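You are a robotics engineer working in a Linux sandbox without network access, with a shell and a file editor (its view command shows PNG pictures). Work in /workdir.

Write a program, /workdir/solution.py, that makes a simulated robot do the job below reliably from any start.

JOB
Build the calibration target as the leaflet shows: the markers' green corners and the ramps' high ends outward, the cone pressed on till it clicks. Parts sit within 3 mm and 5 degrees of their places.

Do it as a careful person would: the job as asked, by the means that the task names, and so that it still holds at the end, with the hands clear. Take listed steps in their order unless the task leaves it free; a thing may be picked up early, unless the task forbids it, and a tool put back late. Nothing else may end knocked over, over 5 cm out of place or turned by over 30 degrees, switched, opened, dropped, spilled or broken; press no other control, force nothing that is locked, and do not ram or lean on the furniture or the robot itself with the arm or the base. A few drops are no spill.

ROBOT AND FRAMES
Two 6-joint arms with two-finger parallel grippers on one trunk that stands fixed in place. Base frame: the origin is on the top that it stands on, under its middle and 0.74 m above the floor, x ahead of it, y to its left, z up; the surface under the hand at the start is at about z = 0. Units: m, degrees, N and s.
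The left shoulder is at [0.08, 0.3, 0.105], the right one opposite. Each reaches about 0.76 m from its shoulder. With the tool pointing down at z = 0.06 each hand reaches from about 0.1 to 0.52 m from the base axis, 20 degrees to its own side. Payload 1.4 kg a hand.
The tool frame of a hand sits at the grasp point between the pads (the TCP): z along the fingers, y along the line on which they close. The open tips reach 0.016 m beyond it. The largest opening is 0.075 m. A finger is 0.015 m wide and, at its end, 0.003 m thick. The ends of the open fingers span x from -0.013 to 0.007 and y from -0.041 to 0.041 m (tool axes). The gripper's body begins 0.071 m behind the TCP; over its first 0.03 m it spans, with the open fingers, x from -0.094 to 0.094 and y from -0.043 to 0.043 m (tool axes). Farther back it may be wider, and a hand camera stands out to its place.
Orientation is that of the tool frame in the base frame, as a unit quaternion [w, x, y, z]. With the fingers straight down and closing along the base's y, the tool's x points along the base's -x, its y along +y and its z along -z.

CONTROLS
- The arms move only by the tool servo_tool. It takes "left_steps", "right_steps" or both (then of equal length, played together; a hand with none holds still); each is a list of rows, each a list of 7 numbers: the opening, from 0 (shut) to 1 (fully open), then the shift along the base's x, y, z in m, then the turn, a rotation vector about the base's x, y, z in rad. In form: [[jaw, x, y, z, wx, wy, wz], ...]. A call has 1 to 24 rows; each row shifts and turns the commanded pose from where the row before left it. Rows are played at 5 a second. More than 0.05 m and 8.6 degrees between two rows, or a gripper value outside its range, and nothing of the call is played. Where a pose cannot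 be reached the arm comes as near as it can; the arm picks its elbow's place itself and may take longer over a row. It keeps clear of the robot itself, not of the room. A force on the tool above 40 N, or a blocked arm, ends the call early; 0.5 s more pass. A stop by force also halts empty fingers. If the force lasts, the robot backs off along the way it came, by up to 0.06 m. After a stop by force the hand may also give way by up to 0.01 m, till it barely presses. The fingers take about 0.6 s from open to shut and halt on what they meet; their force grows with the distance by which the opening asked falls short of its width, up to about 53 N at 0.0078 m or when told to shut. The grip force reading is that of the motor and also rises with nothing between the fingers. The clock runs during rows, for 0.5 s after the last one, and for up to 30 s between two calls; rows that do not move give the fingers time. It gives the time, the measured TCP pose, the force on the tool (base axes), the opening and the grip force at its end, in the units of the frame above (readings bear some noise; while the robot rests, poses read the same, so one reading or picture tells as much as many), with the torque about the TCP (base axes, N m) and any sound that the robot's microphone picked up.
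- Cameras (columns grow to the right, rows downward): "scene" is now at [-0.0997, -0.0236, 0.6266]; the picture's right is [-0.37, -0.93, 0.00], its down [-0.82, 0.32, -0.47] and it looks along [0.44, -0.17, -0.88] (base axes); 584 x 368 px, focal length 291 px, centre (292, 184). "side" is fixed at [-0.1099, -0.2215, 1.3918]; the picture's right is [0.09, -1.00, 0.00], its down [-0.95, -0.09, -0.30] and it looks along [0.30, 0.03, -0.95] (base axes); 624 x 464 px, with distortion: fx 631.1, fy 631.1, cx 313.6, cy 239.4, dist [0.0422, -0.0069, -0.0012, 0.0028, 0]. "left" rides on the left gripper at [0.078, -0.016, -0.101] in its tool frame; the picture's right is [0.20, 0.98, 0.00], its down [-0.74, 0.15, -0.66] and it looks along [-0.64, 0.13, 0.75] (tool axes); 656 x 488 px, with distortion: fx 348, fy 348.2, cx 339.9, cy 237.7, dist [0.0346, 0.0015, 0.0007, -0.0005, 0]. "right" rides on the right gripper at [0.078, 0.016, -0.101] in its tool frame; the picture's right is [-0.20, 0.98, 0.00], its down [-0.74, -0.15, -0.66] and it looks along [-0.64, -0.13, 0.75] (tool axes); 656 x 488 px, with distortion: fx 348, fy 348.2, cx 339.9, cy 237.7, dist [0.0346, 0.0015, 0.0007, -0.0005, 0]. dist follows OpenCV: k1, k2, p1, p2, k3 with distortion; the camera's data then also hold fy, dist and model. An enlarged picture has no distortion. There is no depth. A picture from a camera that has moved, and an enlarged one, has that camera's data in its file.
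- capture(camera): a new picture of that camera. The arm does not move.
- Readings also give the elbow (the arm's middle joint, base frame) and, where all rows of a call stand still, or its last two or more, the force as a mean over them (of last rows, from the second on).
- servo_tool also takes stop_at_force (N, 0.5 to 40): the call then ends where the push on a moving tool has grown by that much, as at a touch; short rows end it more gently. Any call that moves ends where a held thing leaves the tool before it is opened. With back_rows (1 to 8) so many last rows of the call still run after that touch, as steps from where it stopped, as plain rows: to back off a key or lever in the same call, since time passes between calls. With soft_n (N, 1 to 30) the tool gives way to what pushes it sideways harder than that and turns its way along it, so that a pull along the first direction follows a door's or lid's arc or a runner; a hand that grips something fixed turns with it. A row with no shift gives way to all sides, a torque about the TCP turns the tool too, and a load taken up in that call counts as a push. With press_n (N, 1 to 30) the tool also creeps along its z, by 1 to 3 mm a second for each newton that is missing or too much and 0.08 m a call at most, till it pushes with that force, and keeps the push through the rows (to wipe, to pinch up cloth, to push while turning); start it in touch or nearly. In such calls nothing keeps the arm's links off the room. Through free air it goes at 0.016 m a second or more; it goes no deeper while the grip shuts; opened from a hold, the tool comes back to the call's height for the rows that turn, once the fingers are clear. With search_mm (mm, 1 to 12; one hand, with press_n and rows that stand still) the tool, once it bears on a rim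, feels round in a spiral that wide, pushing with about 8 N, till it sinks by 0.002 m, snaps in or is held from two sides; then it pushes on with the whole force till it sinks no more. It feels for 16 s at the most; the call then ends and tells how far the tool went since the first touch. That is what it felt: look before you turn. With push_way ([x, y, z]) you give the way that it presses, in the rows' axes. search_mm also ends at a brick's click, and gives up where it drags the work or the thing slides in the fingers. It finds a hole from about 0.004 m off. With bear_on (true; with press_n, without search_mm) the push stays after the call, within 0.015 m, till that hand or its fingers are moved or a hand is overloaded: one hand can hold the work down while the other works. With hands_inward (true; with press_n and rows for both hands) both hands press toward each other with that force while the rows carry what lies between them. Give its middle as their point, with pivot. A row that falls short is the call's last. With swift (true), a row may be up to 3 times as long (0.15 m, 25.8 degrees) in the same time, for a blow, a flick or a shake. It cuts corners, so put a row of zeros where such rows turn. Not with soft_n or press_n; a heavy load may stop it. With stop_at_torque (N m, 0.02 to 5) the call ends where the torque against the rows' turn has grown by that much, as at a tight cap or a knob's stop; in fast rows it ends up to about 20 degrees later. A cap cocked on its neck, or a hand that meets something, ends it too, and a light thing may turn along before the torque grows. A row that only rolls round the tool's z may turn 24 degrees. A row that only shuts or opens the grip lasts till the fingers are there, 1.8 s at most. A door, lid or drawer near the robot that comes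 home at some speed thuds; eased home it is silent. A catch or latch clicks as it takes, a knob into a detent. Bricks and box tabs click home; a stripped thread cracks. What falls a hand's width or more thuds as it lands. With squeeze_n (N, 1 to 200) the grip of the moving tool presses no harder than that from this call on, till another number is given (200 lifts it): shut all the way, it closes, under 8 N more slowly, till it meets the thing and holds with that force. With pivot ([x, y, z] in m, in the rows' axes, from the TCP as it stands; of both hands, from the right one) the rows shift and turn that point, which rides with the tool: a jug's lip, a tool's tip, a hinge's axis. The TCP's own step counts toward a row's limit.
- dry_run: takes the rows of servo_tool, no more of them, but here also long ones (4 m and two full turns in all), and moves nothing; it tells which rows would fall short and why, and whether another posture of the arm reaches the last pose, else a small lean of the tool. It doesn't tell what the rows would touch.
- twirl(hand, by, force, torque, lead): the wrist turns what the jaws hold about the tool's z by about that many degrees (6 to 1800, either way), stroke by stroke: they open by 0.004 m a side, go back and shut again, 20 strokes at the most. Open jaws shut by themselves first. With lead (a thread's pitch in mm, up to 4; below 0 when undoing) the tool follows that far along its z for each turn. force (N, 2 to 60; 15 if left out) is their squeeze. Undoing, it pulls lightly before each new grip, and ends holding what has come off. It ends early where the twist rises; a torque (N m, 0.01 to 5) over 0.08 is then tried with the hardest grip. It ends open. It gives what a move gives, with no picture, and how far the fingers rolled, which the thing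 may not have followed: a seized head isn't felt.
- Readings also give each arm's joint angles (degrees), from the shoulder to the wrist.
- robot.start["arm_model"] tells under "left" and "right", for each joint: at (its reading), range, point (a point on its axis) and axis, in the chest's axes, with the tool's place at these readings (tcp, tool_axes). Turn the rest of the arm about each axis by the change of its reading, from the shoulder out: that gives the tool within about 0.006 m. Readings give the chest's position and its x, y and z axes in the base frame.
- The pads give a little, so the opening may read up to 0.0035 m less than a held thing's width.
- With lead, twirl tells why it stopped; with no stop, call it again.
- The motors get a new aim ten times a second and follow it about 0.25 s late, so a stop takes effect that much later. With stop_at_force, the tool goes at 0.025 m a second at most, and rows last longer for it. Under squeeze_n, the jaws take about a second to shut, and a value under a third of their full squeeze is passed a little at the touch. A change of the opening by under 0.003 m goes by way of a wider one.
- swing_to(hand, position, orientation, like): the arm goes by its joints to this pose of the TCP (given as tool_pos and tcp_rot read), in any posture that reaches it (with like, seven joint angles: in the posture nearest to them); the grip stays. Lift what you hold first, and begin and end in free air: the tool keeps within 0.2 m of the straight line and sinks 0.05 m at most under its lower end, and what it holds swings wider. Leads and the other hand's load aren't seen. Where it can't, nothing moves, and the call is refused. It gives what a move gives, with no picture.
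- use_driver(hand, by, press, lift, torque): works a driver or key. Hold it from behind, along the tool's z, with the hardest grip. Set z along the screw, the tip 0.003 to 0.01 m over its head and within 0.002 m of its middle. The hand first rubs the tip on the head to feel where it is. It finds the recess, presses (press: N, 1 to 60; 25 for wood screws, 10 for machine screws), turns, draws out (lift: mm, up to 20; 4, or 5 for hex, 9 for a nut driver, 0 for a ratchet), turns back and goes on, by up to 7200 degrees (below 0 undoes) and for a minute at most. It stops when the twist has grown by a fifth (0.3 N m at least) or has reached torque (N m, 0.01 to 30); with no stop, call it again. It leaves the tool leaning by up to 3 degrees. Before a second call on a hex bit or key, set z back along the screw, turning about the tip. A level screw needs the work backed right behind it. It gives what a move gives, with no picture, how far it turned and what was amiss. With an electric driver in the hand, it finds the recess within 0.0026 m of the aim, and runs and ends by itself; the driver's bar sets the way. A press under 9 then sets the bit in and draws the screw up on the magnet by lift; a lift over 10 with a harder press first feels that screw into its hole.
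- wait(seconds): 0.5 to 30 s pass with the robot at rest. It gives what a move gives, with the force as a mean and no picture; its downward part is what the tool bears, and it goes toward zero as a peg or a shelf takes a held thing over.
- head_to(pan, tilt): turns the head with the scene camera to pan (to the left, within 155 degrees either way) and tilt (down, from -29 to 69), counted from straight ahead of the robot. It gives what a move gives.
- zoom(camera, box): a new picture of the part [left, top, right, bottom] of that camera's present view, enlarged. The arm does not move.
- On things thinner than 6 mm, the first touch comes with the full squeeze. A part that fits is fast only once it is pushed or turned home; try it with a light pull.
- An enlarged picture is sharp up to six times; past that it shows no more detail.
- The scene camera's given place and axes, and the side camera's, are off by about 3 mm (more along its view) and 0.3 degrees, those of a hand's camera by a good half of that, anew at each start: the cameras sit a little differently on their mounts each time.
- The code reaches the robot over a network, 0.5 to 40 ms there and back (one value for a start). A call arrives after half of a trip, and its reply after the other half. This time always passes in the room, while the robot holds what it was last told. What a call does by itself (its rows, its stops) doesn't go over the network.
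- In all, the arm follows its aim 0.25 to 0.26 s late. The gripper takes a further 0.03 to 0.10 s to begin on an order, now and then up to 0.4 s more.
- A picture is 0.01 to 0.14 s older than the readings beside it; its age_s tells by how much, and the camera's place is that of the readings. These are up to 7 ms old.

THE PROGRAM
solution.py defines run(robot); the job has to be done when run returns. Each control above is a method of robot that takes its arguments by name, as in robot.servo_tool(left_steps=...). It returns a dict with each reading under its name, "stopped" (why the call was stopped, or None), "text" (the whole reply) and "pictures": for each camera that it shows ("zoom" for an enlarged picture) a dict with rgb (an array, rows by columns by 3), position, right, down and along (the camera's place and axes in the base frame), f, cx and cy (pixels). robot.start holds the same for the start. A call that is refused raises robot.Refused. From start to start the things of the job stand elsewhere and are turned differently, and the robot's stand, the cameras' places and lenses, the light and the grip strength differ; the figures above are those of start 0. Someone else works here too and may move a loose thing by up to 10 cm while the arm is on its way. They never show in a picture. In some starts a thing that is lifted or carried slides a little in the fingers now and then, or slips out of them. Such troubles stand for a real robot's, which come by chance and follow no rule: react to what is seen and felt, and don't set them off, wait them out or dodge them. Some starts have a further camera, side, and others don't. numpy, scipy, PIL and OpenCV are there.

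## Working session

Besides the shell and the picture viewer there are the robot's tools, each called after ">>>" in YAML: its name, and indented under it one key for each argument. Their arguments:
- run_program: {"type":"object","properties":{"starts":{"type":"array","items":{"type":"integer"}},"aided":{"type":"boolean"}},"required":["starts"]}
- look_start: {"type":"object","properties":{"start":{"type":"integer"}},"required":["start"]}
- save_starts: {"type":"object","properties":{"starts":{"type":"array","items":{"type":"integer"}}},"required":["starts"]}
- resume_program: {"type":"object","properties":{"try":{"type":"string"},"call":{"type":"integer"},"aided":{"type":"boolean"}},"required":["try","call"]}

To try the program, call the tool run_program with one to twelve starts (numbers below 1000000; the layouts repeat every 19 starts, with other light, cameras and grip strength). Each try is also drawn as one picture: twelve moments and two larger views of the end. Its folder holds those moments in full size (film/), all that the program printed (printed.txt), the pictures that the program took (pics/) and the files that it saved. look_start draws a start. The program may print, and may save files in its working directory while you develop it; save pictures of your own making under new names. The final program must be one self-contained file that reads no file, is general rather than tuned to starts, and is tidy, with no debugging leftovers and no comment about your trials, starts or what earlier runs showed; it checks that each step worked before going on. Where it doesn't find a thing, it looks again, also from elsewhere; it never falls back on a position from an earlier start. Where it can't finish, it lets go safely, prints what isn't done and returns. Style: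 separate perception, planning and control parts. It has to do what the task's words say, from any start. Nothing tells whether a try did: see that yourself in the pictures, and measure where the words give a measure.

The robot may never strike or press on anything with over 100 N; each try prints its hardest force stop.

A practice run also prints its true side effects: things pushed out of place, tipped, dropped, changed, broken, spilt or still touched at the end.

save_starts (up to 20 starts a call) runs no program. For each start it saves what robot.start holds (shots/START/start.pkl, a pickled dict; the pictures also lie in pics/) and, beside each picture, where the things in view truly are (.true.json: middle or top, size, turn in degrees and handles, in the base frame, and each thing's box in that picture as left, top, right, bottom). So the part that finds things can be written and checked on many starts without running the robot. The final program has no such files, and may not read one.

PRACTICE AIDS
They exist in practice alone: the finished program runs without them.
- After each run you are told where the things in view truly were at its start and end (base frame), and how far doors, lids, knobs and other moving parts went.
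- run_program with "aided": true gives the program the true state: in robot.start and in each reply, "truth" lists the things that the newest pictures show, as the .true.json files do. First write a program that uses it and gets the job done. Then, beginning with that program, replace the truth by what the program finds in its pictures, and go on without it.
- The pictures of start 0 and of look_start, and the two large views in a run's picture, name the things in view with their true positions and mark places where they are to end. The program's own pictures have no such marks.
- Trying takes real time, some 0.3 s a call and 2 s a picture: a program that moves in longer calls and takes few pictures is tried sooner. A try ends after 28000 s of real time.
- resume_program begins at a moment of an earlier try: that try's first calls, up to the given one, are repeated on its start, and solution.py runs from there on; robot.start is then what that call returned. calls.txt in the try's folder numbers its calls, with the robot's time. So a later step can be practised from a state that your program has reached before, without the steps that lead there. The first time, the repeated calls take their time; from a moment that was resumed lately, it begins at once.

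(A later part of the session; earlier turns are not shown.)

View /workdir/view/a.png

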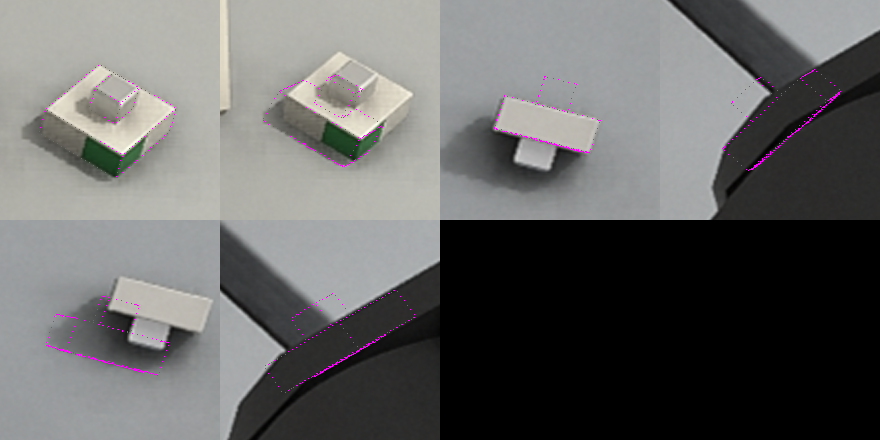

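```bash
cd /workdir && ls && wc -l src/* && cat src/10_geometry.py src/20_kit.py
```

```text
dev
pics
runs
shots
solution.py
src
src_010
start0
view
  224 src/10_geometry.py
  214 src/20_kit.py
  112 src/25_robot.py
  403 src/30_perception.py
   70 src/35_calibration.py
  130 src/37_bench.py
  203 src/40_planning.py
  203 src/50_control.py
  236 src/55_worker.py
  132 src/60_job.py
 1927 total
import contextlib
import functools
import itertools
import re
from collections import Counter, namedtuple

import cv2
import numpy as np
from scipy.cluster.vq import kmeans2
from scipy.ndimage import minimum_filter1d
from scipy.spatial import ConvexHull
from scipy.spatial.transform import Rotation

MM = 1e-3
DEG = np.pi / 180
EX, EY, EZ = np.eye(3)


# ======================================================================================
# Geometry: poses are 4 x 4 matrices, small motions are [shift, rotation vector]
# ======================================================================================

def norm(v):
    return np.linalg.norm(v, axis=-1)


def unit(v):
    v = np.asarray(v, float)
    return v / np.maximum(norm(v), 1e-12)[..., None]


def rot(vector):
    """The rotation matrices of one or more rotation vectors."""
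    return Rotation.from_rotvec(np.reshape(vector, (-1, 3))).as_matrix().reshape(np.shape(vector) + (3,))


def rotvec(matrix):
    return Rotation.from_matrix(matrix).as_rotvec()


def pose_of(position=(0, 0, 0), rotation=np.eye(3)):
    pose = np.zeros(np.broadcast_shapes(np.shape(position)[:-1], np.shape(rotation)[:-2]) + (4, 4))
    pose[..., :3, :3], pose[..., :3, 3], pose[..., 3, 3] = rotation, position, 1
    return pose


def inverse(pose):
    return pose_of(-pose[:3, :3].T @ pose[:3, 3], pose[:3, :3].T)


def apply(pose, points):
    return np.asarray(points) @ pose[:3, :3].T + pose[:3, 3]


def shifted(pose, shift):
    return pose_of(pose[..., :3, 3] + shift, pose[..., :3, :3])


def stepped(pose, step):
    """The pose after steps (... x 6) that shift it and turn it about its own origin."""
    return pose_of(pose[..., :3, 3] + step[..., :3], rot(step[..., 3:]) @ pose[..., :3, :3])


def motion(step, pivot):
    """The rigid motion that turns about `pivot` by step[3:] and shifts by step[:3]."""
    turn = rot(step[3:])
    return pose_of(pivot + step[:3] - turn @ pivot, turn)


def step_between(start, end):
    return np.r_[end[:3, 3] - start[:3, 3], rotvec(end[:3, :3] @ start[:3, :3].T)]


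def angle_between(a, b):
    return np.arctan2(norm(np.cross(a, b)), np.dot(a, b))


def turn_onto(a, b):
    """The smallest rotation that takes direction a to direction b."""
    return rot(unit(np.cross(a, b)) * angle_between(a, b))


def spread(shift, turn, axes=np.eye(3)):
    """Covariance of a small motion from its deviations along and about `axes`."""
    both = np.kron(np.eye(2), axes)
    return both @ np.diag(np.r_[np.ones(3) * shift, np.ones(3) * turn] ** 2) @ both.T


def circle(radius, centre, count=None):
    """Points and tangents (n x 6) of a level circle."""
    count = count or int(np.clip(radius / (0.3 * MM), 16, 64))
    a = np.arange(count) * 2 * np.pi / count
    out = np.c_[np.cos(a), np.sin(a), 0 * a]
    return np.c_[centre + radius * out, np.cross(EZ, out)]


def line(a, b, spacing=2 * MM):
    """Points and tangents (n x 6) of a straight edge."""
    a, b = np.asarray(a, float), np.asarray(b, float)
    count = max(1, int(norm(b - a) / spacing))
    along = (np.arange(count) + 0.5)[:, None] / count
    return np.c_[a + along * (b - a), np.tile(unit(b - a), (count, 1))]


def loop(corners, spacing=2 * MM):
    return np.vstack([line(a, b, spacing) for a, b in zip(corners, np.roll(corners, -1, 0))])


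def rectangle(half_x, half_y, centre):
    return np.array([(1, 1, 0), (-1, 1, 0), (-1, -1, 0), (1, -1, 0)]) * [half_x, half_y, 0] + centre


NO_EDGES = np.zeros((0, 6))


class Solid:
    """A convex piece of a thing, with the edges that a camera can see on it."""

    def __init__(self, corners, edges=NO_EDGES):
        self.corners, self.edges = np.asarray(corners, float), edges
        self.hull = ConvexHull(self.corners)
        self.planes = np.unique(self.hull.equations.round(7), axis=0)
        self.centre = (self.corners.min(0) + self.corners.max(0)) / 2
        self.radius = norm(self.corners - self.centre).max()

    def contour(self, eye):
        return self.edges

    def balance(self):
        """The centre of the volume."""
        inside = self.corners.mean(0)
        triangles = self.corners[self.hull.simplices] - inside
        return inside + np.average(triangles.sum(1) / 4, 0, np.abs(np.linalg.det(triangles)))

    def skin(self, spacing):
        """Points spread over the surface, with their outward normals (n x 6)."""
        pieces = []
        for triangle, plane in zip(self.corners[self.hull.simplices], self.hull.equations):
            n = int(2 * norm(triangle - np.roll(triangle, 1, 0)).max() / spacing) + 1
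            i, j = np.tril_indices(n + 1)
            points = np.c_[j, i - j, n - i] @ triangle / n
            pieces.append(np.c_[points, np.tile(plane[:3], (len(points), 1))])
        skin = np.vstack(pieces)
        return skin[np.unique(np.round(skin[:, :3] / spacing), axis=0, return_index=True)[1]]

    def top(self, xy, pose):
        """Height of the upper surface over each ground point; zero beside the solid."""
        normals = self.planes[:, :3] @ pose[:3, :3].T
        rise = np.where(np.abs(normals[:, 2]) < 1e-6, -1e-6, normals[:, 2])
        level = -(xy @ normals[:, :2].T + self.planes[:, 3] - normals @ pose[:3, 3]) / rise
        upper, lower = level[..., rise > 0].min(-1), level[..., rise < 0].max(-1)
        return np.where(upper >= lower, upper, 0)

    def hides(self, eye, points, margin):
        """Which sight lines from the eye pass through this solid, grown by `margin`."""
        rays = points - eye
        reach = np.clip(rays @ (self.centre - eye) / (rays * rays).sum(1), 0, 1)
        hidden = norm(eye + reach[:, None] * rays - self.centre) < self.radius + abs(margin)
        if hidden.any():
            outside = self.planes[:, :3] @ eye + self.planes[:, 3] - margin
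            rate = rays[hidden] @ self.planes[:, :3].T + 1e-15
            crossing = -outside / rate
            enter = np.where(rate < 0, crossing, 0).max(1)
            leave = np.where(rate > 0, crossing, 1).min(1)
            hidden[hidden] = np.maximum(enter, 0) < np.minimum(leave, 1)
        return hidden


class Turned(Solid):
    """A cylinder or cone round the z axis (sizes in mm); `rims` names the circles that show as edges."""

    def __init__(self, r0, z0, r1, z1, rims=(0, 1)):
        self.ends = (r0 * MM, z0 * MM), (r1 * MM, z1 * MM)
        corners = np.vstack([circle(r, z * EZ, 24)[:, :3] for r, z in self.ends])
        edges = [circle(self.ends[i][0], self.ends[i][1] * EZ) for i in rims]
        super().__init__(corners, np.vstack(edges + [NO_EDGES]))

    def contour(self, eye):
        (r0, z0), (r1, z1) = self.ends
        grazing = (r0 + (r1 - r0) * (eye[2] - z0) / (z1 - z0)) / max(norm(eye[:2]), 1e-9)
        if abs(grazing) >= 1 or z1 - z0 < 5 * MM:
            return self.edges
        sides = [rot(EZ * (np.arctan2(eye[1], eye[0]) + s * np.arccos(grazing))) @ EX for s in (1, -1)]
        return np.vstack([self.edges] + [line(r0 * s + z0 * EZ, r1 * s + z1 * EZ, 1.2 * MM) for s in sides])


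class Ball(Solid):
    """A ball on the z axis (sizes in mm)."""

    def __init__(self, radius, z):
        rings = [circle(radius * np.cos(a), (z + radius * np.sin(a)) * EZ, 16)[:, :3] * MM
                 for a in np.linspace(-1.45, 1.45, 9)]
        super().__init__(np.vstack(rings))

    def contour(self, eye):
        ratio = self.radius / norm(eye - self.centre)
        ring = circle(self.radius * np.sqrt(max(1 - ratio ** 2, 0)), self.radius * ratio * EZ, 48)
        facing = turn_onto(EZ, eye - self.centre)
        return np.c_[self.centre + ring[:, :3] @ facing.T, ring[:, 3:] @ facing.T]


def block(bottom, top):
    """A solid between two matching polygons (in mm), with all of its edges."""
    bottom, top = np.array(bottom) * MM, np.array(top) * MM
    edges = [loop(bottom), loop(top)] + [line(a, b) for a, b in zip(bottom, top)]
    return Solid(np.vstack([bottom, top]), np.vstack(edges))


def box(half_x, half_y, z0, z1, x=0, y=0):
    return block(rectangle(half_x, half_y, [x, y, z0]), rectangle(half_x, half_y, [x, y, z1]))


def slab(half_x, half_y, height, rounding):
    """A plate with rounded corners (sizes in mm); its upper rim is the edge."""
    rim = []
    for quarter, centre in enumerate(rectangle(half_x - rounding, half_y - rounding, height * EZ)):
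        rim += [centre + rounding * rot(EZ * (quarter + k / 3) * np.pi / 2) @ EX for k in range(4)]
    rim = np.array(rim) * MM
    return Solid(np.vstack([rim, rim * [1, 1, 0]]), loop(rim, 3 * MM))


def capsule(a, b, radius):
    directions = unit([d for d in itertools.product((-1, 0, 1), repeat=3) if any(d)])
    return Solid(np.vstack([np.add(end, radius * directions) for end in (a, b)]))
# ======================================================================================
# The kit: shapes of the things, and where the leaflet puts the parts
# ======================================================================================

class Hold:
    """A way to hold a part, at `height` on its axis and `width` across (in mm and degrees).

    The fingertips go `reach` beyond that point, but not below the height `floor`. The tool may be
    tilted against the axis by up to `tilt`, and turned about it to the `yaws` (None: any).
    """

    def __init__(self, height, width, reach, tilt, floor=-np.inf, yaws=None):
        self.height, self.width, self.reach, self.floor = np.array([height, width, reach, floor]) * MM
        self.tilt, self.yaws = tilt * DEG, yaws


class Kind:
    """The shape and colours of a thing. A part's origin is in the face on which it sits."""

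    def __init__(self, name, solids, marks=NO_EDGES, paint=None, symmetry=360, heading=180, holds=(), depth=0, recess=0):
        self.name, self.solids, self.marks = name, solids, marks
        self.symmetry = symmetry * DEG      # the turn that maps it onto itself; 0 if it is round
        self.heading = heading * DEG        # how far it may be turned away from the robot
        self.holds = holds
        self.depth = depth * MM             # how far it slides into or onto its seat
        self.recess = recess * MM           # how deep under its surface some marks lie
        self.corners = np.vstack([solid.corners for solid in solids])
        self.centre = (self.corners.min(0) + self.corners.max(0)) / 2
        self.radius = norm(self.corners - self.centre).max()
        self.top = self.corners[:, 2].max()
        self.swatches, self.colours = NO_EDGES, np.array([], str)
        if paint:
            self.skin = np.vstack([solid.skin(max(3 * MM, self.radius / 30)) for solid in solids])
            colours, painted = np.array([paint(*point / MM) for point in self.skin[:, :3]]), self.skin[:, 2] >= 0
            chosen = np.hstack([thinned(np.flatnonzero(painted & (colours == c)), 70) for c in np.unique(colours)])
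            self.swatches, self.colours = self.skin[chosen], colours[chosen]

    def laid(self, turn):
        """The pose in which it touches the ground when so turned, with its centre over the origin."""
        return pose_of(-turn @ self.centre * [1, 1, 0] - (self.corners @ turn[2]).min() * EZ, turn)

    def leanings(self):
        """Poses with any side up, in which it may lean on something."""
        count = 100 if self.symmetry else 13
        polar = np.arccos(np.linspace(-0.99, 0.99, count)) if self.symmetry else np.linspace(0.1, 3, count)
        around = 2.4 * np.arange(count)
        ups = np.c_[np.sin(polar) * np.cos(around), np.sin(polar) * np.sin(around), np.cos(polar)]
        return [self.laid(turn_onto(up, EZ)) for up in ups]

    def balance(self):
        return np.average([s.balance() for s in self.solids], 0, [s.hull.volume for s in self.solids])

    def poise(self, turns):
        """How high its centre of gravity is when it touches the ground so turned."""
        return (turns[..., 2, :] @ (self.balance - self.corners).T).max(-1)

    @functools.lru_cache(None)
    def rests(self, nudge):
        """The poses in which it lies on a level surface and stays when tipped by `nudge` degrees."""
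        rests = []
        for axis in (EY, EX) if self.symmetry else (EY,):
            turns = rot(np.arange(0, 360 if self.symmetry else 170, 0.5)[:, None] * DEG * axis)
            heights, sideways = self.poise(turns), rot(np.outer([-3, 3], np.cross(axis, EZ)) * DEG)
            for turn in turns[heights <= minimum_filter1d(heights, 8 * nudge + 1, mode="wrap")]:
                if self.poise(sideways @ turn).min() > self.poise(turn) - 0.05 * MM \
                        and all(turn[2] @ rest[2, :3] < 0.97 for rest in rests):
                    rests.append(self.laid(turn))
        return rests

    def brinks(self, rest):
        """The pose, if any, that is most upside down among those from which it surely tips into a rest."""
        turns = rot(np.arange(90)[:, None] * DEG * unit(np.cross(EZ, rest[:3, 2]))) @ rest[:3, :3]
        angle = np.argmax(np.diff(self.poise(turns)) <= 0) - 10
        return [self.laid(turns[angle])] if angle > 8 and self.symmetry else []


class Thing:
    def __init__(self, kind, pose, astray=False, leaning=False):
        self.kind, self.pose = kind, pose
        self.astray = astray        # it has fallen or been put down, and may lie anyhow
        self.leaning = leaning      # it need not rest level on the ground

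    @property
    def centre(self):
        return apply(self.pose, self.kind.centre)

    def placed(self, samples):
        return np.c_[apply(self.pose, samples[:, :3]), samples[:, 3:] @ self.pose[:3, :3].T]

    def contour(self, eye):
        eye = apply(inverse(self.pose), eye)
        return self.placed(np.vstack([s.contour(eye) for s in self.kind.solids] + [self.kind.marks]))

    def hides(self, eye, points, margin):
        back = inverse(self.pose)
        eye, points = apply(back, eye), apply(back, points)
        return np.any([solid.hides(eye, points, margin - self.kind.recess) for solid in self.kind.solids], 0)


def thinned(items, count):
    return items[np.linspace(0, len(items) - 1, min(count, len(items))).astype(int)]


def plain(colour):
    return lambda x, y, z: colour


PITCH, PLATE_TOP = 58 * MM, 26 * MM


def make_plate():
    """The base plate; its orange stripe runs along the front (-x) edge."""
    marks = [loop(rectangle(3.9 * MM, 85 * MM, [-81.9 * MM, 0, PLATE_TOP + 0.4 * MM]), 3 * MM)]
    for row, column in itertools.product((-1, 0, 1), (-2, -1, 0, 1, 2)):
        centre = np.array([row * PITCH, column * PITCH, PLATE_TOP - MM])    # under the hole's chamfer
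        if abs(column) == 2:
            marks.append(loop(rectangle(7.2 * MM, 7.2 * MM, centre)))
        elif row or not column:
            marks.append(circle(5 * MM, centre, 24))
    return Kind("base plate", [slab(87.1, 145.1, 25.6, 6)], np.vstack(marks), recess=0.7,
                paint=lambda x, y, z: "orange" if -85 < x < -79 and abs(y) < 84 and z > 25 else "grey")


def make_leaflet():
    """The easel; its origin is under the middle of the sheet's lower edge, and it leans to +x."""
    def on_sheet(y, up):
        return np.array([149 * up, y, 4 + 260 * up]) * MM
    sheet = np.array([on_sheet(y, up) for y, up in ((210, 0), (-210, 0), (-210, 1), (210, 1))])
    feet = rectangle(98, 210, [98, 0, 0]) * MM
    rules = [line(on_sheet(y, 0.04), on_sheet(y, 0.88), 8 * MM) for y in (-101, 0, 101)]
    return Kind("leaflet", [Solid(np.vstack([sheet, feet]), loop(sheet, 5 * MM))], np.vstack(rules), heading=70)


def make_tray(name, half_x, half_y):
    return Kind(name, [slab(half_x, half_y, 18, 5)], symmetry=90 if half_x == half_y else 180)


def make_post(colour, ball):
    solids = [Turned(4.7, -12, 4.7, 0.3, ()), Turned(15.45, 0.3, 15.45, 4.2),
              Turned(6.95, 4.2, 6.95, ball - 10, ()), Ball(12.44, ball)]
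    return Kind(colour + " ball post", solids, symmetry=0, depth=12,
                holds=[Hold(ball, 25, 19, 70), Hold(ball, 25, 7, 110)],
                paint=lambda x, y, z: colour if z < ball - 11 else "grey")


def make_disc(size, radius, depth):
    bore = circle(6.25 * MM, 11 * MM * EZ, 24)
    return Kind(size + " step disc", [Turned(radius, 0.4, radius, 11.6)], bore, plain("grey"),
                symmetry=0, holds=[Hold(8, 2 * radius, 12, 60, floor=2)], depth=depth, recess=0.7)


def make_marker():
    """A corner marker; its green corner is at +x, +y."""
    def paint(x, y, z):
        return "green" if z > 0 and min(x, y) > 1 and x + y > 19 else "grey"
    c = 18.1
    print_lines = [(-c, 0, c, 0), (0, -c, 0, c), (c, c, 0, c), (c, c, c, 0), (-c, -c, 0, -c),
                   (-c, -c, -c, 0), (c, 0.7, 0.7, c)]
    marks = [line(np.r_[ends[:2], 14.1] * MM, np.r_[ends[2:], 14.1] * MM, MM) for ends in print_lines]
    return Kind("corner marker", [box(19, 19, 0.4, 13.7), box(6.3, 6.3, -11, 0.4)], np.vstack(marks),
                paint, holds=[Hold(7, 38, 12, 180, floor=2.3, yaws=(0, 90, 180, 270))], depth=11)


def make_ramp():
    """A ramp block; its high end is at +x."""
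    foot = rectangle(18.83, 13.87, 0)
    slope = foot + np.where(foot[:, :1] > 0, 31.8, 10) * EZ
    holds = [Hold(12, 28, 12, 70, floor=3, yaws=(0, 180)), Hold(10, 28, 4, 180, yaws=(0, 180)),
             Hold(6.5, 38, 12, 120, floor=2, yaws=(90, 270))]
    return Kind("ramp block", [block(foot + 0.3 * EZ, slope), box(6.4, 6.4, -11, 0.3)], paint=plain("teal"),
                holds=holds, depth=11)


PLATE, LEAFLET = make_plate(), make_leaflet()
TRAYS = [make_tray("post tray", 55, 90), make_tray("block tray", 65, 100), make_tray("spindle stand", 25, 25)]
SPINDLE = Kind("spindle", [Turned(4.7, -12, 4.7, 0.4, ()), Turned(11.9, 0.4, 11.9, 3.5),
                           Turned(6, 3.5, 6, 50.2, (1,)), Turned(6, 50.2, 4.2, 52.1, (1,))],
               paint=plain("grey"), symmetry=0, holds=[Hold(36, 12, 12, 70), Hold(40, 12, 3, 120)], depth=12)
DISCS = [make_disc("large", 28, 48), make_disc("medium", 22, 36), make_disc("small", 16, 24)]
CONE = Kind("cone", [Turned(10.9, 0.3, 10.9, 14, (0,)), Turned(10.9, 14, 0.78, 32, (1,))],
            circle(10.9 * MM, 11.7 * MM * EZ), plain("orange"), symmetry=0,
            holds=[Hold(8, 22, 12, 60, floor=2), Hold(9, 22, 4, 150)], depth=12)
TALL_POST, MEDIUM_POST, SHORT_POST = make_post("red", 70.4), make_post("blue", 50.4), make_post("yellow", 30.4)
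MARKER, RAMP = make_marker(), make_ramp()


class Seat:
    """A part's place on the plate: row (+1 is the back), column (+ is left), height and turn."""

    def __init__(self, kind, row=0, column=0, height=0, yaw=0):
        self.kind = kind
        self.name = f"{kind.name} at row {row}, column {column}"
        self.on_plate = pose_of([row * PITCH, column * PITCH, PLATE_TOP + height * MM], rot(EZ * yaw * DEG))

    def lies_over(self, other):
        offset = self.on_plate[:3, 3] - other.on_plate[:3, 3]
        return norm(offset[:2]) < MM < offset[2]


# The leaflet's steps in their order; within a step the order is free.
STEPS = [
    [Seat(SPINDLE)],
    [Seat(DISCS[0], height=4)],
    [Seat(DISCS[1], height=16)],
    [Seat(DISCS[2], height=28)],
    [Seat(CONE, height=40)],
    [Seat(TALL_POST, 1, -1), Seat(SHORT_POST, -1, -1), Seat(MEDIUM_POST, 1, 0),
     Seat(TALL_POST, 1, 1), Seat(SHORT_POST, -1, 0), Seat(MEDIUM_POST, -1, 1)],
    [Seat(MARKER, 1, 2, yaw=0), Seat(MARKER, -1, 2, yaw=90), Seat(RAMP, 0, 2, yaw=90),
     Seat(MARKER, 1, -2, yaw=270), Seat(MARKER, -1, -2, yaw=180), Seat(RAMP, 0, -2, yaw=270)],
]
PART_KINDS = [seat.kind for step in STEPS for seat in step]
SEARCH_ORDER = [TALL_POST, MEDIUM_POST, SHORT_POST, RAMP, MARKER, CONE, *DISCS, SPINDLE]
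```

```bash
cd /workdir && cat src/25_robot.py src/30_perception.py | head -c 29000
```

```text
# ======================================================================================
# The robot: shapes of its hands, and the kinematics of its arms
# ======================================================================================

JOINTS = [0, 1, 3, 4, 5, 6]         # the entries of a joint reading that are real joints
DOWN = np.diag([-1.0, 1, -1])       # the tool pointing down, with its camera to the rear
FULL_OPENING = 75 * MM
TIP = 15.5 * MM                     # how far the fingertips reach beyond the tool's origin


def make_finger(side):
    """A finger of the shut gripper in the tool frame, from its cross sections (mm)."""
    sections = [np.array([(front, inner, z), (front, outer, z), (back, outer, z), (back, inner, z)])
                * [MM, side * MM, MM] for z, front, back, inner, outer in (
                    (14.8, 6.2, -5.9, -0.17, 2.67), (-12.2, 6.4, -29, 0.54, 7.37),
                    (-42, 7.1, -60, 3.35, 19.24), (-50, 7.1, -74, 3.5, 24), (-60, 7.1, -94, 3.5, 24))]
    solids = [Solid(np.vstack([a, b]), np.vstack([line(p, q, 1.5 * MM) for p, q in zip(a, b)]) if k < 2 else NO_EDGES)
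              for k, (a, b) in enumerate(zip(sections, sections[1:]))]
    return Kind("finger", solids, loop(sections[0], 0.7 * MM))


FINGERS = {side: make_finger(side) for side in (1, -1)}
PALM = Kind("palm", [box(51, 43, -88, -62, x=-44)])
MAST = Thing(Kind("mast", [Turned(55, 0, 55, 600)]), np.eye(4))
SHOULDER = Kind("shoulder", [Turned(75, 0, 75, 400)])


def fingers_at(tool, opening):
    return [Thing(kind, tool @ pose_of(side * opening / 2 * EY)) for side, kind in FINGERS.items()]


class HandShape:
    """Points on the surface of a hand and its wrist, in the tool frame."""

    def __init__(self, camera):
        self.camera = camera
        x, y, z = camera / MM
        solids = PALM.solids + [box(17, 17, z - 25, z + 10, x + 7, y), box(40, 8, z - 30, z - 10, x - 40, y / 2)]
        wrist = capsule([-44 * MM, 0, -0.12], [-44 * MM, 0, -0.24], 48 * MM).skin(16 * MM)
        self.body = np.vstack([solid.skin(9 * MM) for solid in solids] + [wrist])[:, :3]
        self.fingers = {side: np.vstack([kind.corners] + [s.skin(7 * MM)[:, :3] for s in kind.solids])
                        for side, kind in FINGERS.items()}

    def points(self, opening):
        return np.vstack([self.body] + [p + side * opening / 2 * EY for side, p in self.fingers.items()])


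class Kinematics:
    """The nominal kinematics of an arm. Angles may be stacked (... x 6), as may poses."""

    SQUARE = np.array([0, 0, 90, 90, 90, 0]) * DEG      # upper arm upright, tool pointing down

    def __init__(self, model, chest):
        self.at = np.radians(model["at"])[JOINTS]
        self.limits = np.radians(model["range"])[JOINTS]
        self.points = np.array(model["point"])[JOINTS] + chest
        self.axes = unit(np.array(model["axis"])[JOINTS])
        self.tool = pose_of(np.add(model["tcp"], chest), rot(rotvec(np.transpose(model["tool_axes"]))))
        tool, points, axes = self.chain(self.SQUARE)
        self.base = points[0] * [1, 1, 0]
        self.signs = np.sign([axes[0, 2], axes[4, 0], axes[5, 2]])
        wrist = np.r_[points[5, :2], points[4, 2]]
        self.wrist = apply(inverse(tool), wrist)
        self.wrist_drop = points[3, 2] - wrist[2]
        # In the arm's plane a point is the complex number height + i * reach.
        self.shoulder, elbow, end = [p[2] + 1j * (p[0] - self.base[0]) for p in points[1:4]]
        self.upper_arm, self.forearm = elbow - self.shoulder, end - elbow

    def chain(self, angles):
        """The tool's pose, and a point on each joint's axis with that axis."""
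        pose = np.broadcast_to(np.eye(4), angles.shape[:-1] + (4, 4))
        turns = rot((angles - self.at)[..., None] * self.axes)
        points, axes = [], []
        for k, (point, axis) in enumerate(zip(self.points, self.axes)):
            points.append(pose[..., :3, :] @ np.r_[point, 1])
            axes.append(pose[..., :3, :3] @ axis)
            pose = pose @ pose_of(point - turns[..., k, :, :] @ point, turns[..., k, :, :])
        return pose @ self.tool, np.stack(points, -2), np.stack(axes, -2)

    def jacobian(self, angles):
        tool, points, axes = self.chain(angles)
        return np.c_[np.cross(axes, tool[:3, 3] - points), axes].T

    def solve(self, poses):
        """The elbow-up angles for tool poses; out of reach, those of the stretched arm."""
        wrist = poses[..., :3, :] @ np.r_[self.wrist, 1] - self.base
        azimuth = np.arctan2(wrist[..., 1], wrist[..., 0])
        hand = rot(-azimuth[..., None] * EZ) @ poses[..., :3, :3] @ DOWN
        pitch = np.arctan2(hand[..., 0, 2], hand[..., 2, 2])
        sway = -np.arcsin(np.clip(hand[..., 1, 2], -1, 1))
        roll = np.arctan2(hand[..., 1, 0], hand[..., 1, 1])
        span = wrist[..., 2] + 1j * norm(wrist[..., :2]) + self.wrist_drop * np.exp(1j * pitch) - self.shoulder
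        a, b = abs(self.upper_arm), abs(self.forearm)
        bend = np.arccos(np.clip((abs(span) ** 2 - a * a - b * b) / (2 * a * b), -1, 1))
        lean = np.angle(span / (a + b * np.exp(1j * bend)) / self.upper_arm)
        elbow = bend - np.angle(self.forearm / self.upper_arm)
        first, fifth, sixth = self.signs
        return self.SQUARE + np.stack([first * azimuth, lean, elbow, pitch - lean - elbow, fifth * sway, sixth * roll], -1)

    def room(self, angles):
        """How far the angles are from the joints' limits and from a nearly stretched elbow."""
        bend = angles[..., 2] - self.SQUARE[2] + np.angle(self.forearm / self.upper_arm)
        limits = np.minimum(angles - self.limits[:, 0], self.limits[:, 1] - angles).min(-1)
        return np.minimum(limits, (bend - 20 * DEG) / 2)

    def body(self, angles):
        """The whole arm, generously, as a thing that hides and blocks."""
        tool, points, _ = self.chain(angles)
        wrist = apply(tool, self.wrist)
        hand = np.vstack([rectangle(30, 60, [0, 0, 30]), rectangle(120, 75, [0, 0, -60]), rectangle(120, 65, [0, 0, -140])])
        links = [capsule(a, b, 50 * MM) for a, b in zip([self.base, *points[1:4]], [*points[1:4], wrist])]
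        return Thing(Kind("arm", links + [Solid(apply(tool, hand * MM))]), np.eye(4))
# ======================================================================================
# Perception: the shapes' edges and colours are matched to the pictures
# ======================================================================================

HUES = {"red": (-20, 11), "orange": (11, 35), "yellow": (35, 65), "green": (95, 158),
        "teal": (158, 200), "blue": (200, 255)}
DIRECTIONS = 8

# The outcome of a match: the motion found, its covariance, the share of the edges and of the
# colours that the picture confirms, and the share of the outline that was in sight.
Match = namedtuple("Match", "step cov edges colours seen")


def quality(match):
    return match.edges * match.colours * min(1, 0.4 + match.seen)


class View:
    """A picture with the lens and the pose of its camera."""

    def __init__(self, picture):
        self.rgb = picture["rgb"]
        self.image = cv2.GaussianBlur(16 * np.sqrt(self.rgb.astype(np.float32) + 10), (0, 0), 0.8)
        axes = np.c_[picture["right"], picture["down"], picture["along"]]
        self.pose = pose_of(picture["position"], rot(rotvec(axes)))
        self.focal = np.array([picture["f"], picture.get("fy", picture["f"])])
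        self.middle = np.array([picture["cx"], picture["cy"]]) - 0.5
        self.distortion = picture.get("dist")
        self.size = np.array(self.rgb.shape[1::-1])
        self.maps = {}
        self.stale = np.zeros(self.rgb.shape[:2], np.uint8)

    @property
    def eye(self):
        return self.pose[:3, 3]

    def scale_at(self, point):
        """Pixels per metre at a point."""
        return self.focal[0] / max((point - self.eye) @ self.pose[:3, 2], 0.05)

    def project(self, points):
        local = (points - self.eye) @ self.pose[:3, :3]
        depth = np.maximum(local[..., 2], 1e-3)
        x, y = local[..., 0] / depth, local[..., 1] / depth
        if self.distortion is not None:
            k1, k2, p1, p2, k3 = self.distortion
            r = np.minimum(x * x + y * y, 2.5)
            gain = 1 + r * (k1 + r * (k2 + r * k3)) + 2 * np.clip(p1 * y + p2 * x, -0.1, 0.1)
            x, y = x * gain + p2 * r, y * gain + p1 * r
        return np.stack([x, y], -1) * self.focal + self.middle

    def contains(self, pixels):
        return ((pixels > 3) & (pixels < self.size - 4)).all(-1)

    def index(self, pixels):
        """Rows and columns of pixels; those outside fall on the border."""
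        whole = np.clip(pixels + 0.5, 0, self.size - 1).astype(np.int32)
        return whole[..., 1], whole[..., 0]

    def flatten(self, contour):
        """Pixels and picture normals of contour samples."""
        pixels = self.project(contour[:, :3])
        along = unit(self.project(contour[:, :3] + 1e-4 * contour[:, 3:]) - pixels)
        return pixels, along[:, ::-1] * [-1, 1]

    def compare(self, earlier):
        """Notes the edges that an earlier view from the same place had already."""
        gain = self.focal[0] / earlier.focal[0]
        warp = np.c_[gain * np.eye(2), self.middle - gain * earlier.middle]
        self.stale = cv2.warpAffine(np.uint8(earlier.edge_maps(1).max(0) > 70), warp, self.size.tolist())

    def unhidden(self, points, things, margin):
        free = np.ones(len(points), bool)
        for thing in things:
            if free.any():
                free[free] = ~thing.hides(self.eye, points[free], margin)
        return free

    def outline(self, things, others=None):
        """The things' contour samples in sight, and their share of all that face the camera."""
        contour = np.vstack([thing.contour(self.eye) for thing in things])
        contour = contour[self.unhidden(contour[:, :3], things, -0.2 * MM)]
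        if others is None:
            return contour, 1.0
        in_sight = self.in_sight(contour[:, :3], others)
        return contour[in_sight], in_sight.mean()

    def in_sight(self, points, others):
        free = self.contains(self.project(points))
        nearer = points + 6 * MM * unit(self.eye - points)
        free[free] = self.unhidden(nearer[free], others, 0.8 * MM)
        return free

    def swatches(self, things, others=None):
        """Surface points of the things that are in sight, and their colours."""
        samples = np.vstack([thing.placed(thing.kind.swatches) for thing in things])
        colours = np.hstack([thing.kind.colours for thing in things])
        points = samples[:, :3]
        chosen = (unit(self.eye - points) * samples[:, 3:]).sum(1) > 0.3
        chosen[chosen] = self.unhidden(points[chosen], things, -0.2 * MM)
        if others is not None:
            chosen[chosen] = self.in_sight(points[chosen], others)
        return points[chosen], colours[chosen]

    def colour_map(self, colour, slack):
        """Where the picture has this colour within `slack` pixels."""
        if "hsv" not in self.maps:
            self.maps["hsv"] = cv2.cvtColor(cv2.blur(self.rgb, (3, 3)), cv2.COLOR_RGB2HSV)
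        if (colour, slack) not in self.maps:
            hue, saturation, value = cv2.split(self.maps["hsv"])
            if colour == "grey":
                found = (saturation < 90) | (value < 40)
            else:
                low, high = HUES[colour]
                found = ((2 * hue.astype(np.int16) - low) % 360 < high - low) & (saturation > 95 + 4 * np.maximum(30.0 - value, 0))
            self.maps[colour, slack] = grown(found.astype(np.uint8), slack)
        return self.maps[colour, slack]

    def edge_maps(self, slack, blank=None):
        """For each direction of the normal, how clear an edge lies within `slack` pixels (0 to 255)."""
        if "edges" not in self.maps:
            gx, gy = [cv2.Sobel(self.image, -1, *order, scale=1 / 8) for order in ((1, 0), (0, 1))]
            xx, yy, xy = [cv2.transform(p, np.ones((1, 3))) for p in (gx * gx, gy * gy, gx * gy)]
            slopes = [np.sqrt(np.abs(float(np.cos(a) ** 2) * xx + float(np.sin(a) ** 2) * yy + float(np.sin(2 * a)) * xy))
                      for a in np.arange(DIRECTIONS) * np.pi / DIRECTIONS]
            self.maps["edges"] = []
            for k, slope in enumerate(slopes):
                clear = np.maximum(slope - 1.5 * slopes[k - DIRECTIONS // 2], 0) ** 2
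                self.maps["edges"].append((255 * clear / (clear + 16)).astype(np.uint8))
        keep = 1 if blank is None else 1 - blank
        return np.array([cv2.blur(grown(edges * keep, slack), (slack | 1,) * 2) for edges in self.maps["edges"]])

    def edges_near(self, pixels, normals, reach):
        """Offsets along each normal of its four clearest edges, and how clear they are (0 to 1)."""
        offsets = np.arange(-reach - 2, reach + 3.0)
        across = pixels[:, None] + offsets[:, None] * normals[:, None]
        strips = [np.float32(across + side * (normals[:, ::-1] * [1, -1])[:, None]) for side in (-1.5, 0, 1.5)]
        a, b, c = [cv2.remap(self.image, s, None, cv2.INTER_LINEAR, borderMode=cv2.BORDER_REPLICATE) for s in strips]
        profile = (a + b + c) / 3
        slope = norm(profile[:, 2:] - profile[:, :-2]) / 2
        before, here, after = slope[:, :-2], slope[:, 1:-1], slope[:, 2:]
        strength = np.where((here >= before) & (here > after), np.maximum(here - norm(c - a)[:, 2:-2] / 2, 0), 0)
        peak = np.clip(0.5 * (after - before) / np.maximum(2 * here - before - after, 1e-6), -0.5, 0.5)
        best = np.argsort(-strength, 1)[:, :4]
        strength = np.take_along_axis(strength, best, 1)
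        clarity = strength ** 2 / (strength ** 2 + 6) * np.sqrt(strength / (strength[:, :1] + 1e-6))
        return np.take_along_axis(offsets[2:-2] + peak, best, 1), clarity

    def silhouettes(self, things, slack):
        """A mask of the pixels that the things cover."""
        mask = np.zeros(self.rgb.shape[:2], np.uint8)
        for thing in things:
            for solid in thing.kind.solids:
                pixels = np.clip(self.project(apply(thing.pose, solid.corners)), -2e4, 2e4)
                cv2.fillConvexPoly(mask, cv2.convexHull(np.int32(pixels + 0.5)), 1)
        return grown(mask, slack)


def grown(image, radius):
    """The local maximum within `radius` pixels, with an empty border."""
    result = cv2.dilate(image, np.ones((2 * radius + 1,) * 2, np.uint8))
    result[[0, -1]] = 0
    result[:, [0, -1]] = 0
    return result


def moved(things, step, pivot):
    return [Thing(thing.kind, motion(step, pivot) @ thing.pose, thing.astray, thing.leaning) for thing in things]


def colour_agreement(view, points, colours, slack):
    """Share of the points (... x n x 3) that show their colour, averaged over the colours."""
    rows, columns = view.index(view.project(points))
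    shares = [view.colour_map(c, slack)[rows[..., colours == c], columns[..., colours == c]].mean(-1)
              for c in np.unique(colours) if (colours == c).sum() > 2]
    return np.mean(shares, 0) if shares else np.ones(points.shape[:-2])


def all_round(shares, normals):
    """A mean of the edges' shares (... x n) that is high only if edges of all directions have a high one."""
    x, y = normals.T
    moments = np.float32(np.c_[x * x + 0.01, y * y + 0.01, x * y])
    part, whole = shares @ moments, moments.sum(0)
    return np.sqrt((part[..., 0] * part[..., 1] - part[..., 2] ** 2) / (whole[0] * whole[1] - whole[2] ** 2))


def rough_scores(view, things, others, place, edge_maps, slack):
    """Scores many placings at once; `place` maps points (n x 3) to their copies (m x n x 3)."""
    contour = thinned(view.outline(things, others)[0], 90)
    if not len(contour):
        return np.zeros(len(place(np.zeros((1, 3)))))
    normals = view.flatten(contour)[1]
    direction = np.round(np.arctan2(normals[:, 1], normals[:, 0]) * DIRECTIONS / np.pi).astype(int) % DIRECTIONS
    rows, columns = view.index(view.project(place(contour[:, :3])))
    points, colours = [thinned(a, 30) for a in view.swatches(things, others)]
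    edges = all_round(edge_maps[direction, rows, columns] / np.float32(255), normals)
    return edges * colour_agreement(view, place(points), colours, slack // 2)


def refine(view, things, others, pivot, cov, step, slack):
    """Moves the things as one, from `step` on, till their edges lie on the picture's.

    `cov` is the prior of the motion and `slack` how many pixels the start may be off.
    """
    prior = np.linalg.inv(cov)
    for reach in (2 * slack + 4, slack + 4, 4, 3):
        contour, seen = view.outline(moved(things, step, pivot), others)
        if len(contour) < 12:
            return Match(step, cov, 0.0, 0.0, 0.0)
        contour = thinned(contour, 900)
        points = contour[:, :3]
        pixels, normals = view.flatten(contour)
        offsets, clarity = view.edges_near(pixels, normals, reach)
        rate = np.stack([((view.project(points + 1e-5 * e) - pixels) * normals).sum(1) / 1e-5 for e in np.eye(3)], 1)
        jacobian = np.c_[rate, np.cross(points - pivot - step[:3], rate)]
        change, every = np.zeros(6), np.arange(len(points))
        for blur in np.geomspace(reach / 2, max(reach / 5, 0.9), 6):
            gaps = offsets - (jacobian @ change)[:, None]
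            weights = clarity * np.exp(-0.5 * (gaps / blur) ** 2)
            nearest = weights.argmax(1)
            gap, weight = gaps[every, nearest], weights[every, nearest]
            weighted = jacobian.T * weight / (2 * blur) ** 2
            information = weighted @ jacobian + prior
            change += np.linalg.solve(information, weighted @ gap - prior @ (step + change))
        step = np.r_[step[:3] + change[:3], rotvec(rot(change[3:]) @ rot(step[3:]))]
    colours = colour_agreement(view, *view.swatches(moved(things, step, pivot), others), 2)
    return Match(step, np.linalg.inv(information), float(all_round(weight, normals)), float(colours), seen)


def locate(view, things, others, pivot, cov, tries=4):
    """The motion, of prior covariance `cov`, that best lays the things on the picture."""
    steps = np.random.default_rng(0).standard_normal((1000 * tries, 6)) @ (1.2 * np.linalg.cholesky(cov)).T
    turns = Rotation.from_rotvec(steps[:, 3:]).as_matrix()

    def place(points, count=None):
        return (points - pivot) @ turns[:count].transpose(0, 2, 1) + pivot + steps[:count, None, :3]

    points = thinned(view.outline(things, others)[0], 40)[:, :3]
    if len(points) < 12:
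        return Match(np.zeros(6), cov, 0.0, 0.0, 0.0)
    slack = int(np.clip(np.median(norm(view.project(place(points, 50)) - view.project(points))) / 6, 1, 6))
    scores = rough_scores(view, things, others, place, view.edge_maps(slack), slack)
    starts = [np.zeros(6), *steps[np.argsort(-scores)[:tries]]]
    prior = np.linalg.inv(cov)
    matches = [refine(view, things, others, pivot, cov, start, slack) for start in starts]
    best = max(matches, key=lambda m: m.edges * m.colours - 0.002 * m.step @ prior @ m.step)
    return refine(view, things, others, pivot, cov, best.step, 1)


def sliding(distance, turn, leaning=False):
    """Covariance of a thing that may have slid and turned on what it stands on; `leaning`, also tipped."""
    rise, tip = (distance, 2 * turn) if leaning else (0.01 * MM, 0.005 * DEG)
    return spread([distance, distance, rise], [tip, tip, turn])


def settle(view, thing, others, distance):
    """The thing where the picture shows it, having slid by about `distance`, and the match."""
    match = locate(view, [thing], others, thing.centre, sliding(distance, distance / thing.kind.radius), 2)
    return moved([thing], match.step, thing.centre)[0], match


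def ground_heights(xy, supports):
    heights = np.zeros(len(xy))
    for support in supports:
        heights = np.maximum(heights, support.kind.solids[0].top(xy, support.pose))
    return heights


def placings(kind, spacing, astray):
    """The thing in all the ways in which it may stand or, `astray`, lie or lean over the origin."""
    ways = [(np.eye(4), False)]
    if astray:
        ways += [(pose, False) for pose in kind.rests(1)] + [(pose, True) for pose in kind.leanings()]
    for pose, leaning in ways:
        span = min(kind.heading, kind.symmetry / 2) if abs(pose[2, 2]) > 0.999 else np.pi
        step = 20 * DEG if leaning and kind.symmetry else min(10 * DEG, 1.5 * spacing / kind.radius)
        for yaw in np.arange(-span, span + 1e-6, step):
            yield Thing(kind, pose_of(rotation=rot(EZ * yaw)) @ pose, astray, leaning)


def clusters(spots, weights, radius):
    """Groups of the spots that have some weight, around the heaviest first."""
    groups = []
    while (left := weights > 1e-4).any():
        near = norm(spots - spots[weights.argmax()]) < radius
        groups.append(spots[near & left])
        weights = weights * ~near
    return [group for group in groups if len(group) > 25]


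def rough_search(view, kind, spots, spacing, slack, supports, others, count, astray):
    """Scores the placings of a thing on the spots near unexplained edges or colours; best first."""
    scale = view.scale_at(spots.mean(0))
    blank = view.silhouettes(others, 1) | view.stale * astray
    for support in supports:
        for pixel in view.project(view.outline([support], [])[0][:, :3]):
            cv2.circle(blank, np.int32(pixel + 0.5).tolist(), int(2 * MM * scale), 1, -1)
    edge_maps = view.edge_maps(slack, blank)
    hues = [colour for colour in np.unique(kind.colours) if colour in HUES and not (astray and kind is MARKER)]
    clues = view.colour_map(hues[0], 0) * (1 - blank) if hues else np.uint8(edge_maps.max(0) > 110)
    density = cv2.blur(np.float32(clues), (2 * int(kind.radius * scale) + 1,) * 2)
    groups = clusters(spots, density[view.index(view.project(spots + 12 * MM * EZ))],
                      25 * MM if astray else max(0.07, 1.4 * kind.radius))
    candidates = []
    for group, thing in itertools.product(groups[:count + 3] if astray else groups, placings(kind, spacing, astray)):
        middle = group.mean(0)
        scores = rough_scores(view, [Thing(kind, shifted(thing.pose, middle))], None,
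                              lambda points: points + (group - middle)[:, None], edge_maps, slack)
        for _ in range(count + 1):
            k = scores.argmax()
            candidates.append((scores[k], Thing(kind, shifted(thing.pose, group[k]), astray, thing.leaning)))
            scores[norm(group - group[k]) < 4 * spacing] = 0
    return [thing for score, thing in sorted(candidates, key=lambda c: -c[0]) if score > 0.1]


def search(view, kind, region, supports, others, count=1, astray=False):
    """Looks all over a region (x and y ranges) for a thing that stands upright or, `astray`, lies anyhow.

    It may lie on the table or on one of the `supports`; the `others` are known already and may
    hide it. Gives (thing, match) for the best places, best first.
    """
    spacing = 4 * MM if astray else max(2.5 * MM, kind.radius / 22)
    xy = np.stack(np.meshgrid(*[np.arange(*span, spacing) for span in region]), -1).reshape(-1, 2)
    spots = np.c_[xy, ground_heights(xy, supports)]
    spots = spots[view.contains(view.project(spots))]
    if not len(spots):
        return []
    slack = int(np.clip(round(0.6 * spacing * view.scale_at(spots.mean(0))), 1, 8))
    found, tried, tries = [], np.zeros((0, 3)), 40 if astray else 8
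    for thing in rough_search(view, kind, spots, spacing, slack, supports, others, count, astray):
        if len(tried) < (count + 1.5) * tries and (norm(tried - thing.centre) < 4 * spacing).sum() < tries:
            tried = np.vstack([tried, thing.centre])
            freedom = sliding(3 * spacing, 10 * DEG) + sliding(6 * MM, 5 * DEG, thing.leaning)
            match = refine(view, [thing], supports + others, thing.centre, freedom, np.zeros(6), slack)
            found.append((moved([thing], match.step, thing.centre)[0], match))
    distinct = []
    for thing, match in sorted(found, key=lambda f: -credit(*f)):
        if all(norm(thing.centre - other.centre) > 25 * MM for other, _ in distinct):
            distinct.append((thing, match))
    note_found(found)  #D
    return distinct


def credit(thing, match):
    """How far a find is believed; a leaning pose has more freedom to fit by chance."""
    return quality(match) * (0.9 if thing.leaning else 1)


class HeadCamera:
    """The scene camera, with its pose corrected on the base plate."""

    def __init__(self, robot):
        self.robot = robot
        self.correction = np.eye(4)
        self.whole = None

    def turn_to(self, point):
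        self.correction = np.eye(4)
        sight = point - self.robot.start["pictures"]["scene"]["position"]
        self.robot.head_to(pan=float(np.arctan2(sight[1], sight[0]) / DEG),
                           tilt=float(min(68, np.arctan2(-sight[2], norm(sight[:2])) / DEG)))

    def overview(self):
        self.whole = self.robot.capture(camera="scene")["pictures"]["scene"]
        return self.corrected(self.whole)

    def corrected(self, picture):
        view = View(picture)
        view.pose = view.pose @ self.correction
        return view

    def level_on(self, view, plate, others):
        """Corrects the camera, and the view, so that the plate lies flat on the table."""
        lever = np.eye(6)
        lever[:3, 3:] = np.cross(plate.centre - view.eye, np.eye(3))
        mount = lever @ spread(4 * MM, 0.3 * DEG) @ lever.T
        total = mount + sliding(6 * MM, DEG)
        match = refine(view, [plate], others, plate.centre, total, np.zeros(6), 2)
        levelled = motion(-mount @ np.linalg.solve(total, match.step), plate.centre) @ view.pose
        self.correction = self.correction @ inverse(view.pose) @ levelled
        view.pose = levelled

    def look(self, points, detail):
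        """A view of the points with `detail` metres to a pixel, joined from enlarged pictures."""
        whole = self.corrected(self.whole)
        pixels = whole.project(points)
        zoom = np.clip(1 / (detail * whole.scale_at(points.mean(0))), 1.2, 6)
        tile = whole.size / zoom
        low = np.clip(np.minimum(pixels.min(0), (pixels.min(0) + pixels.max(0) - tile) / 2), 0, whole.size - tile)
        high = np.clip(pixels.max(0), low + tile, whole.size)
        width, height = np.int32((high - low) * zoom)
        joined = np.zeros((height, width, 3), np.uint8)
        middle = (whole.middle + 0.5 - low) * zoom
        counts = np.ceil((high - low - tile) / (0.97 * tile) - 1e-6).astype(int) + 1
        for corner in itertools.product(*map(np.linspace, low, high - tile, counts)):
            piece = self.robot.zoom(camera="scene", box=np.r_[corner, corner + tile].tolist())["pictures"]["zoom"]
            gain = whole.focal[0] * zoom / piece["f"]
            offset = middle - 0.5 - gain * (np.array([piece["cx"], piece["cy"]]) - 0.5)
            warped = cv2.warpAffine(piece["rgb"], np.c_[gain * np.eye(2), offset], (width, height),
                                    flags=cv2.INTER_CUBIC, borderMode=cv2.BORDER_REPLICATE)
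            left, top = np.int32((corner - low) * zoom * 1.005)
            joined[top:, left:] = warped[top:, left:]
        return self.corrected({**piece, "rgb": joined, "f": whole.focal[0] * zoom, "cx": middle[0], "cy": middle[1]})
```

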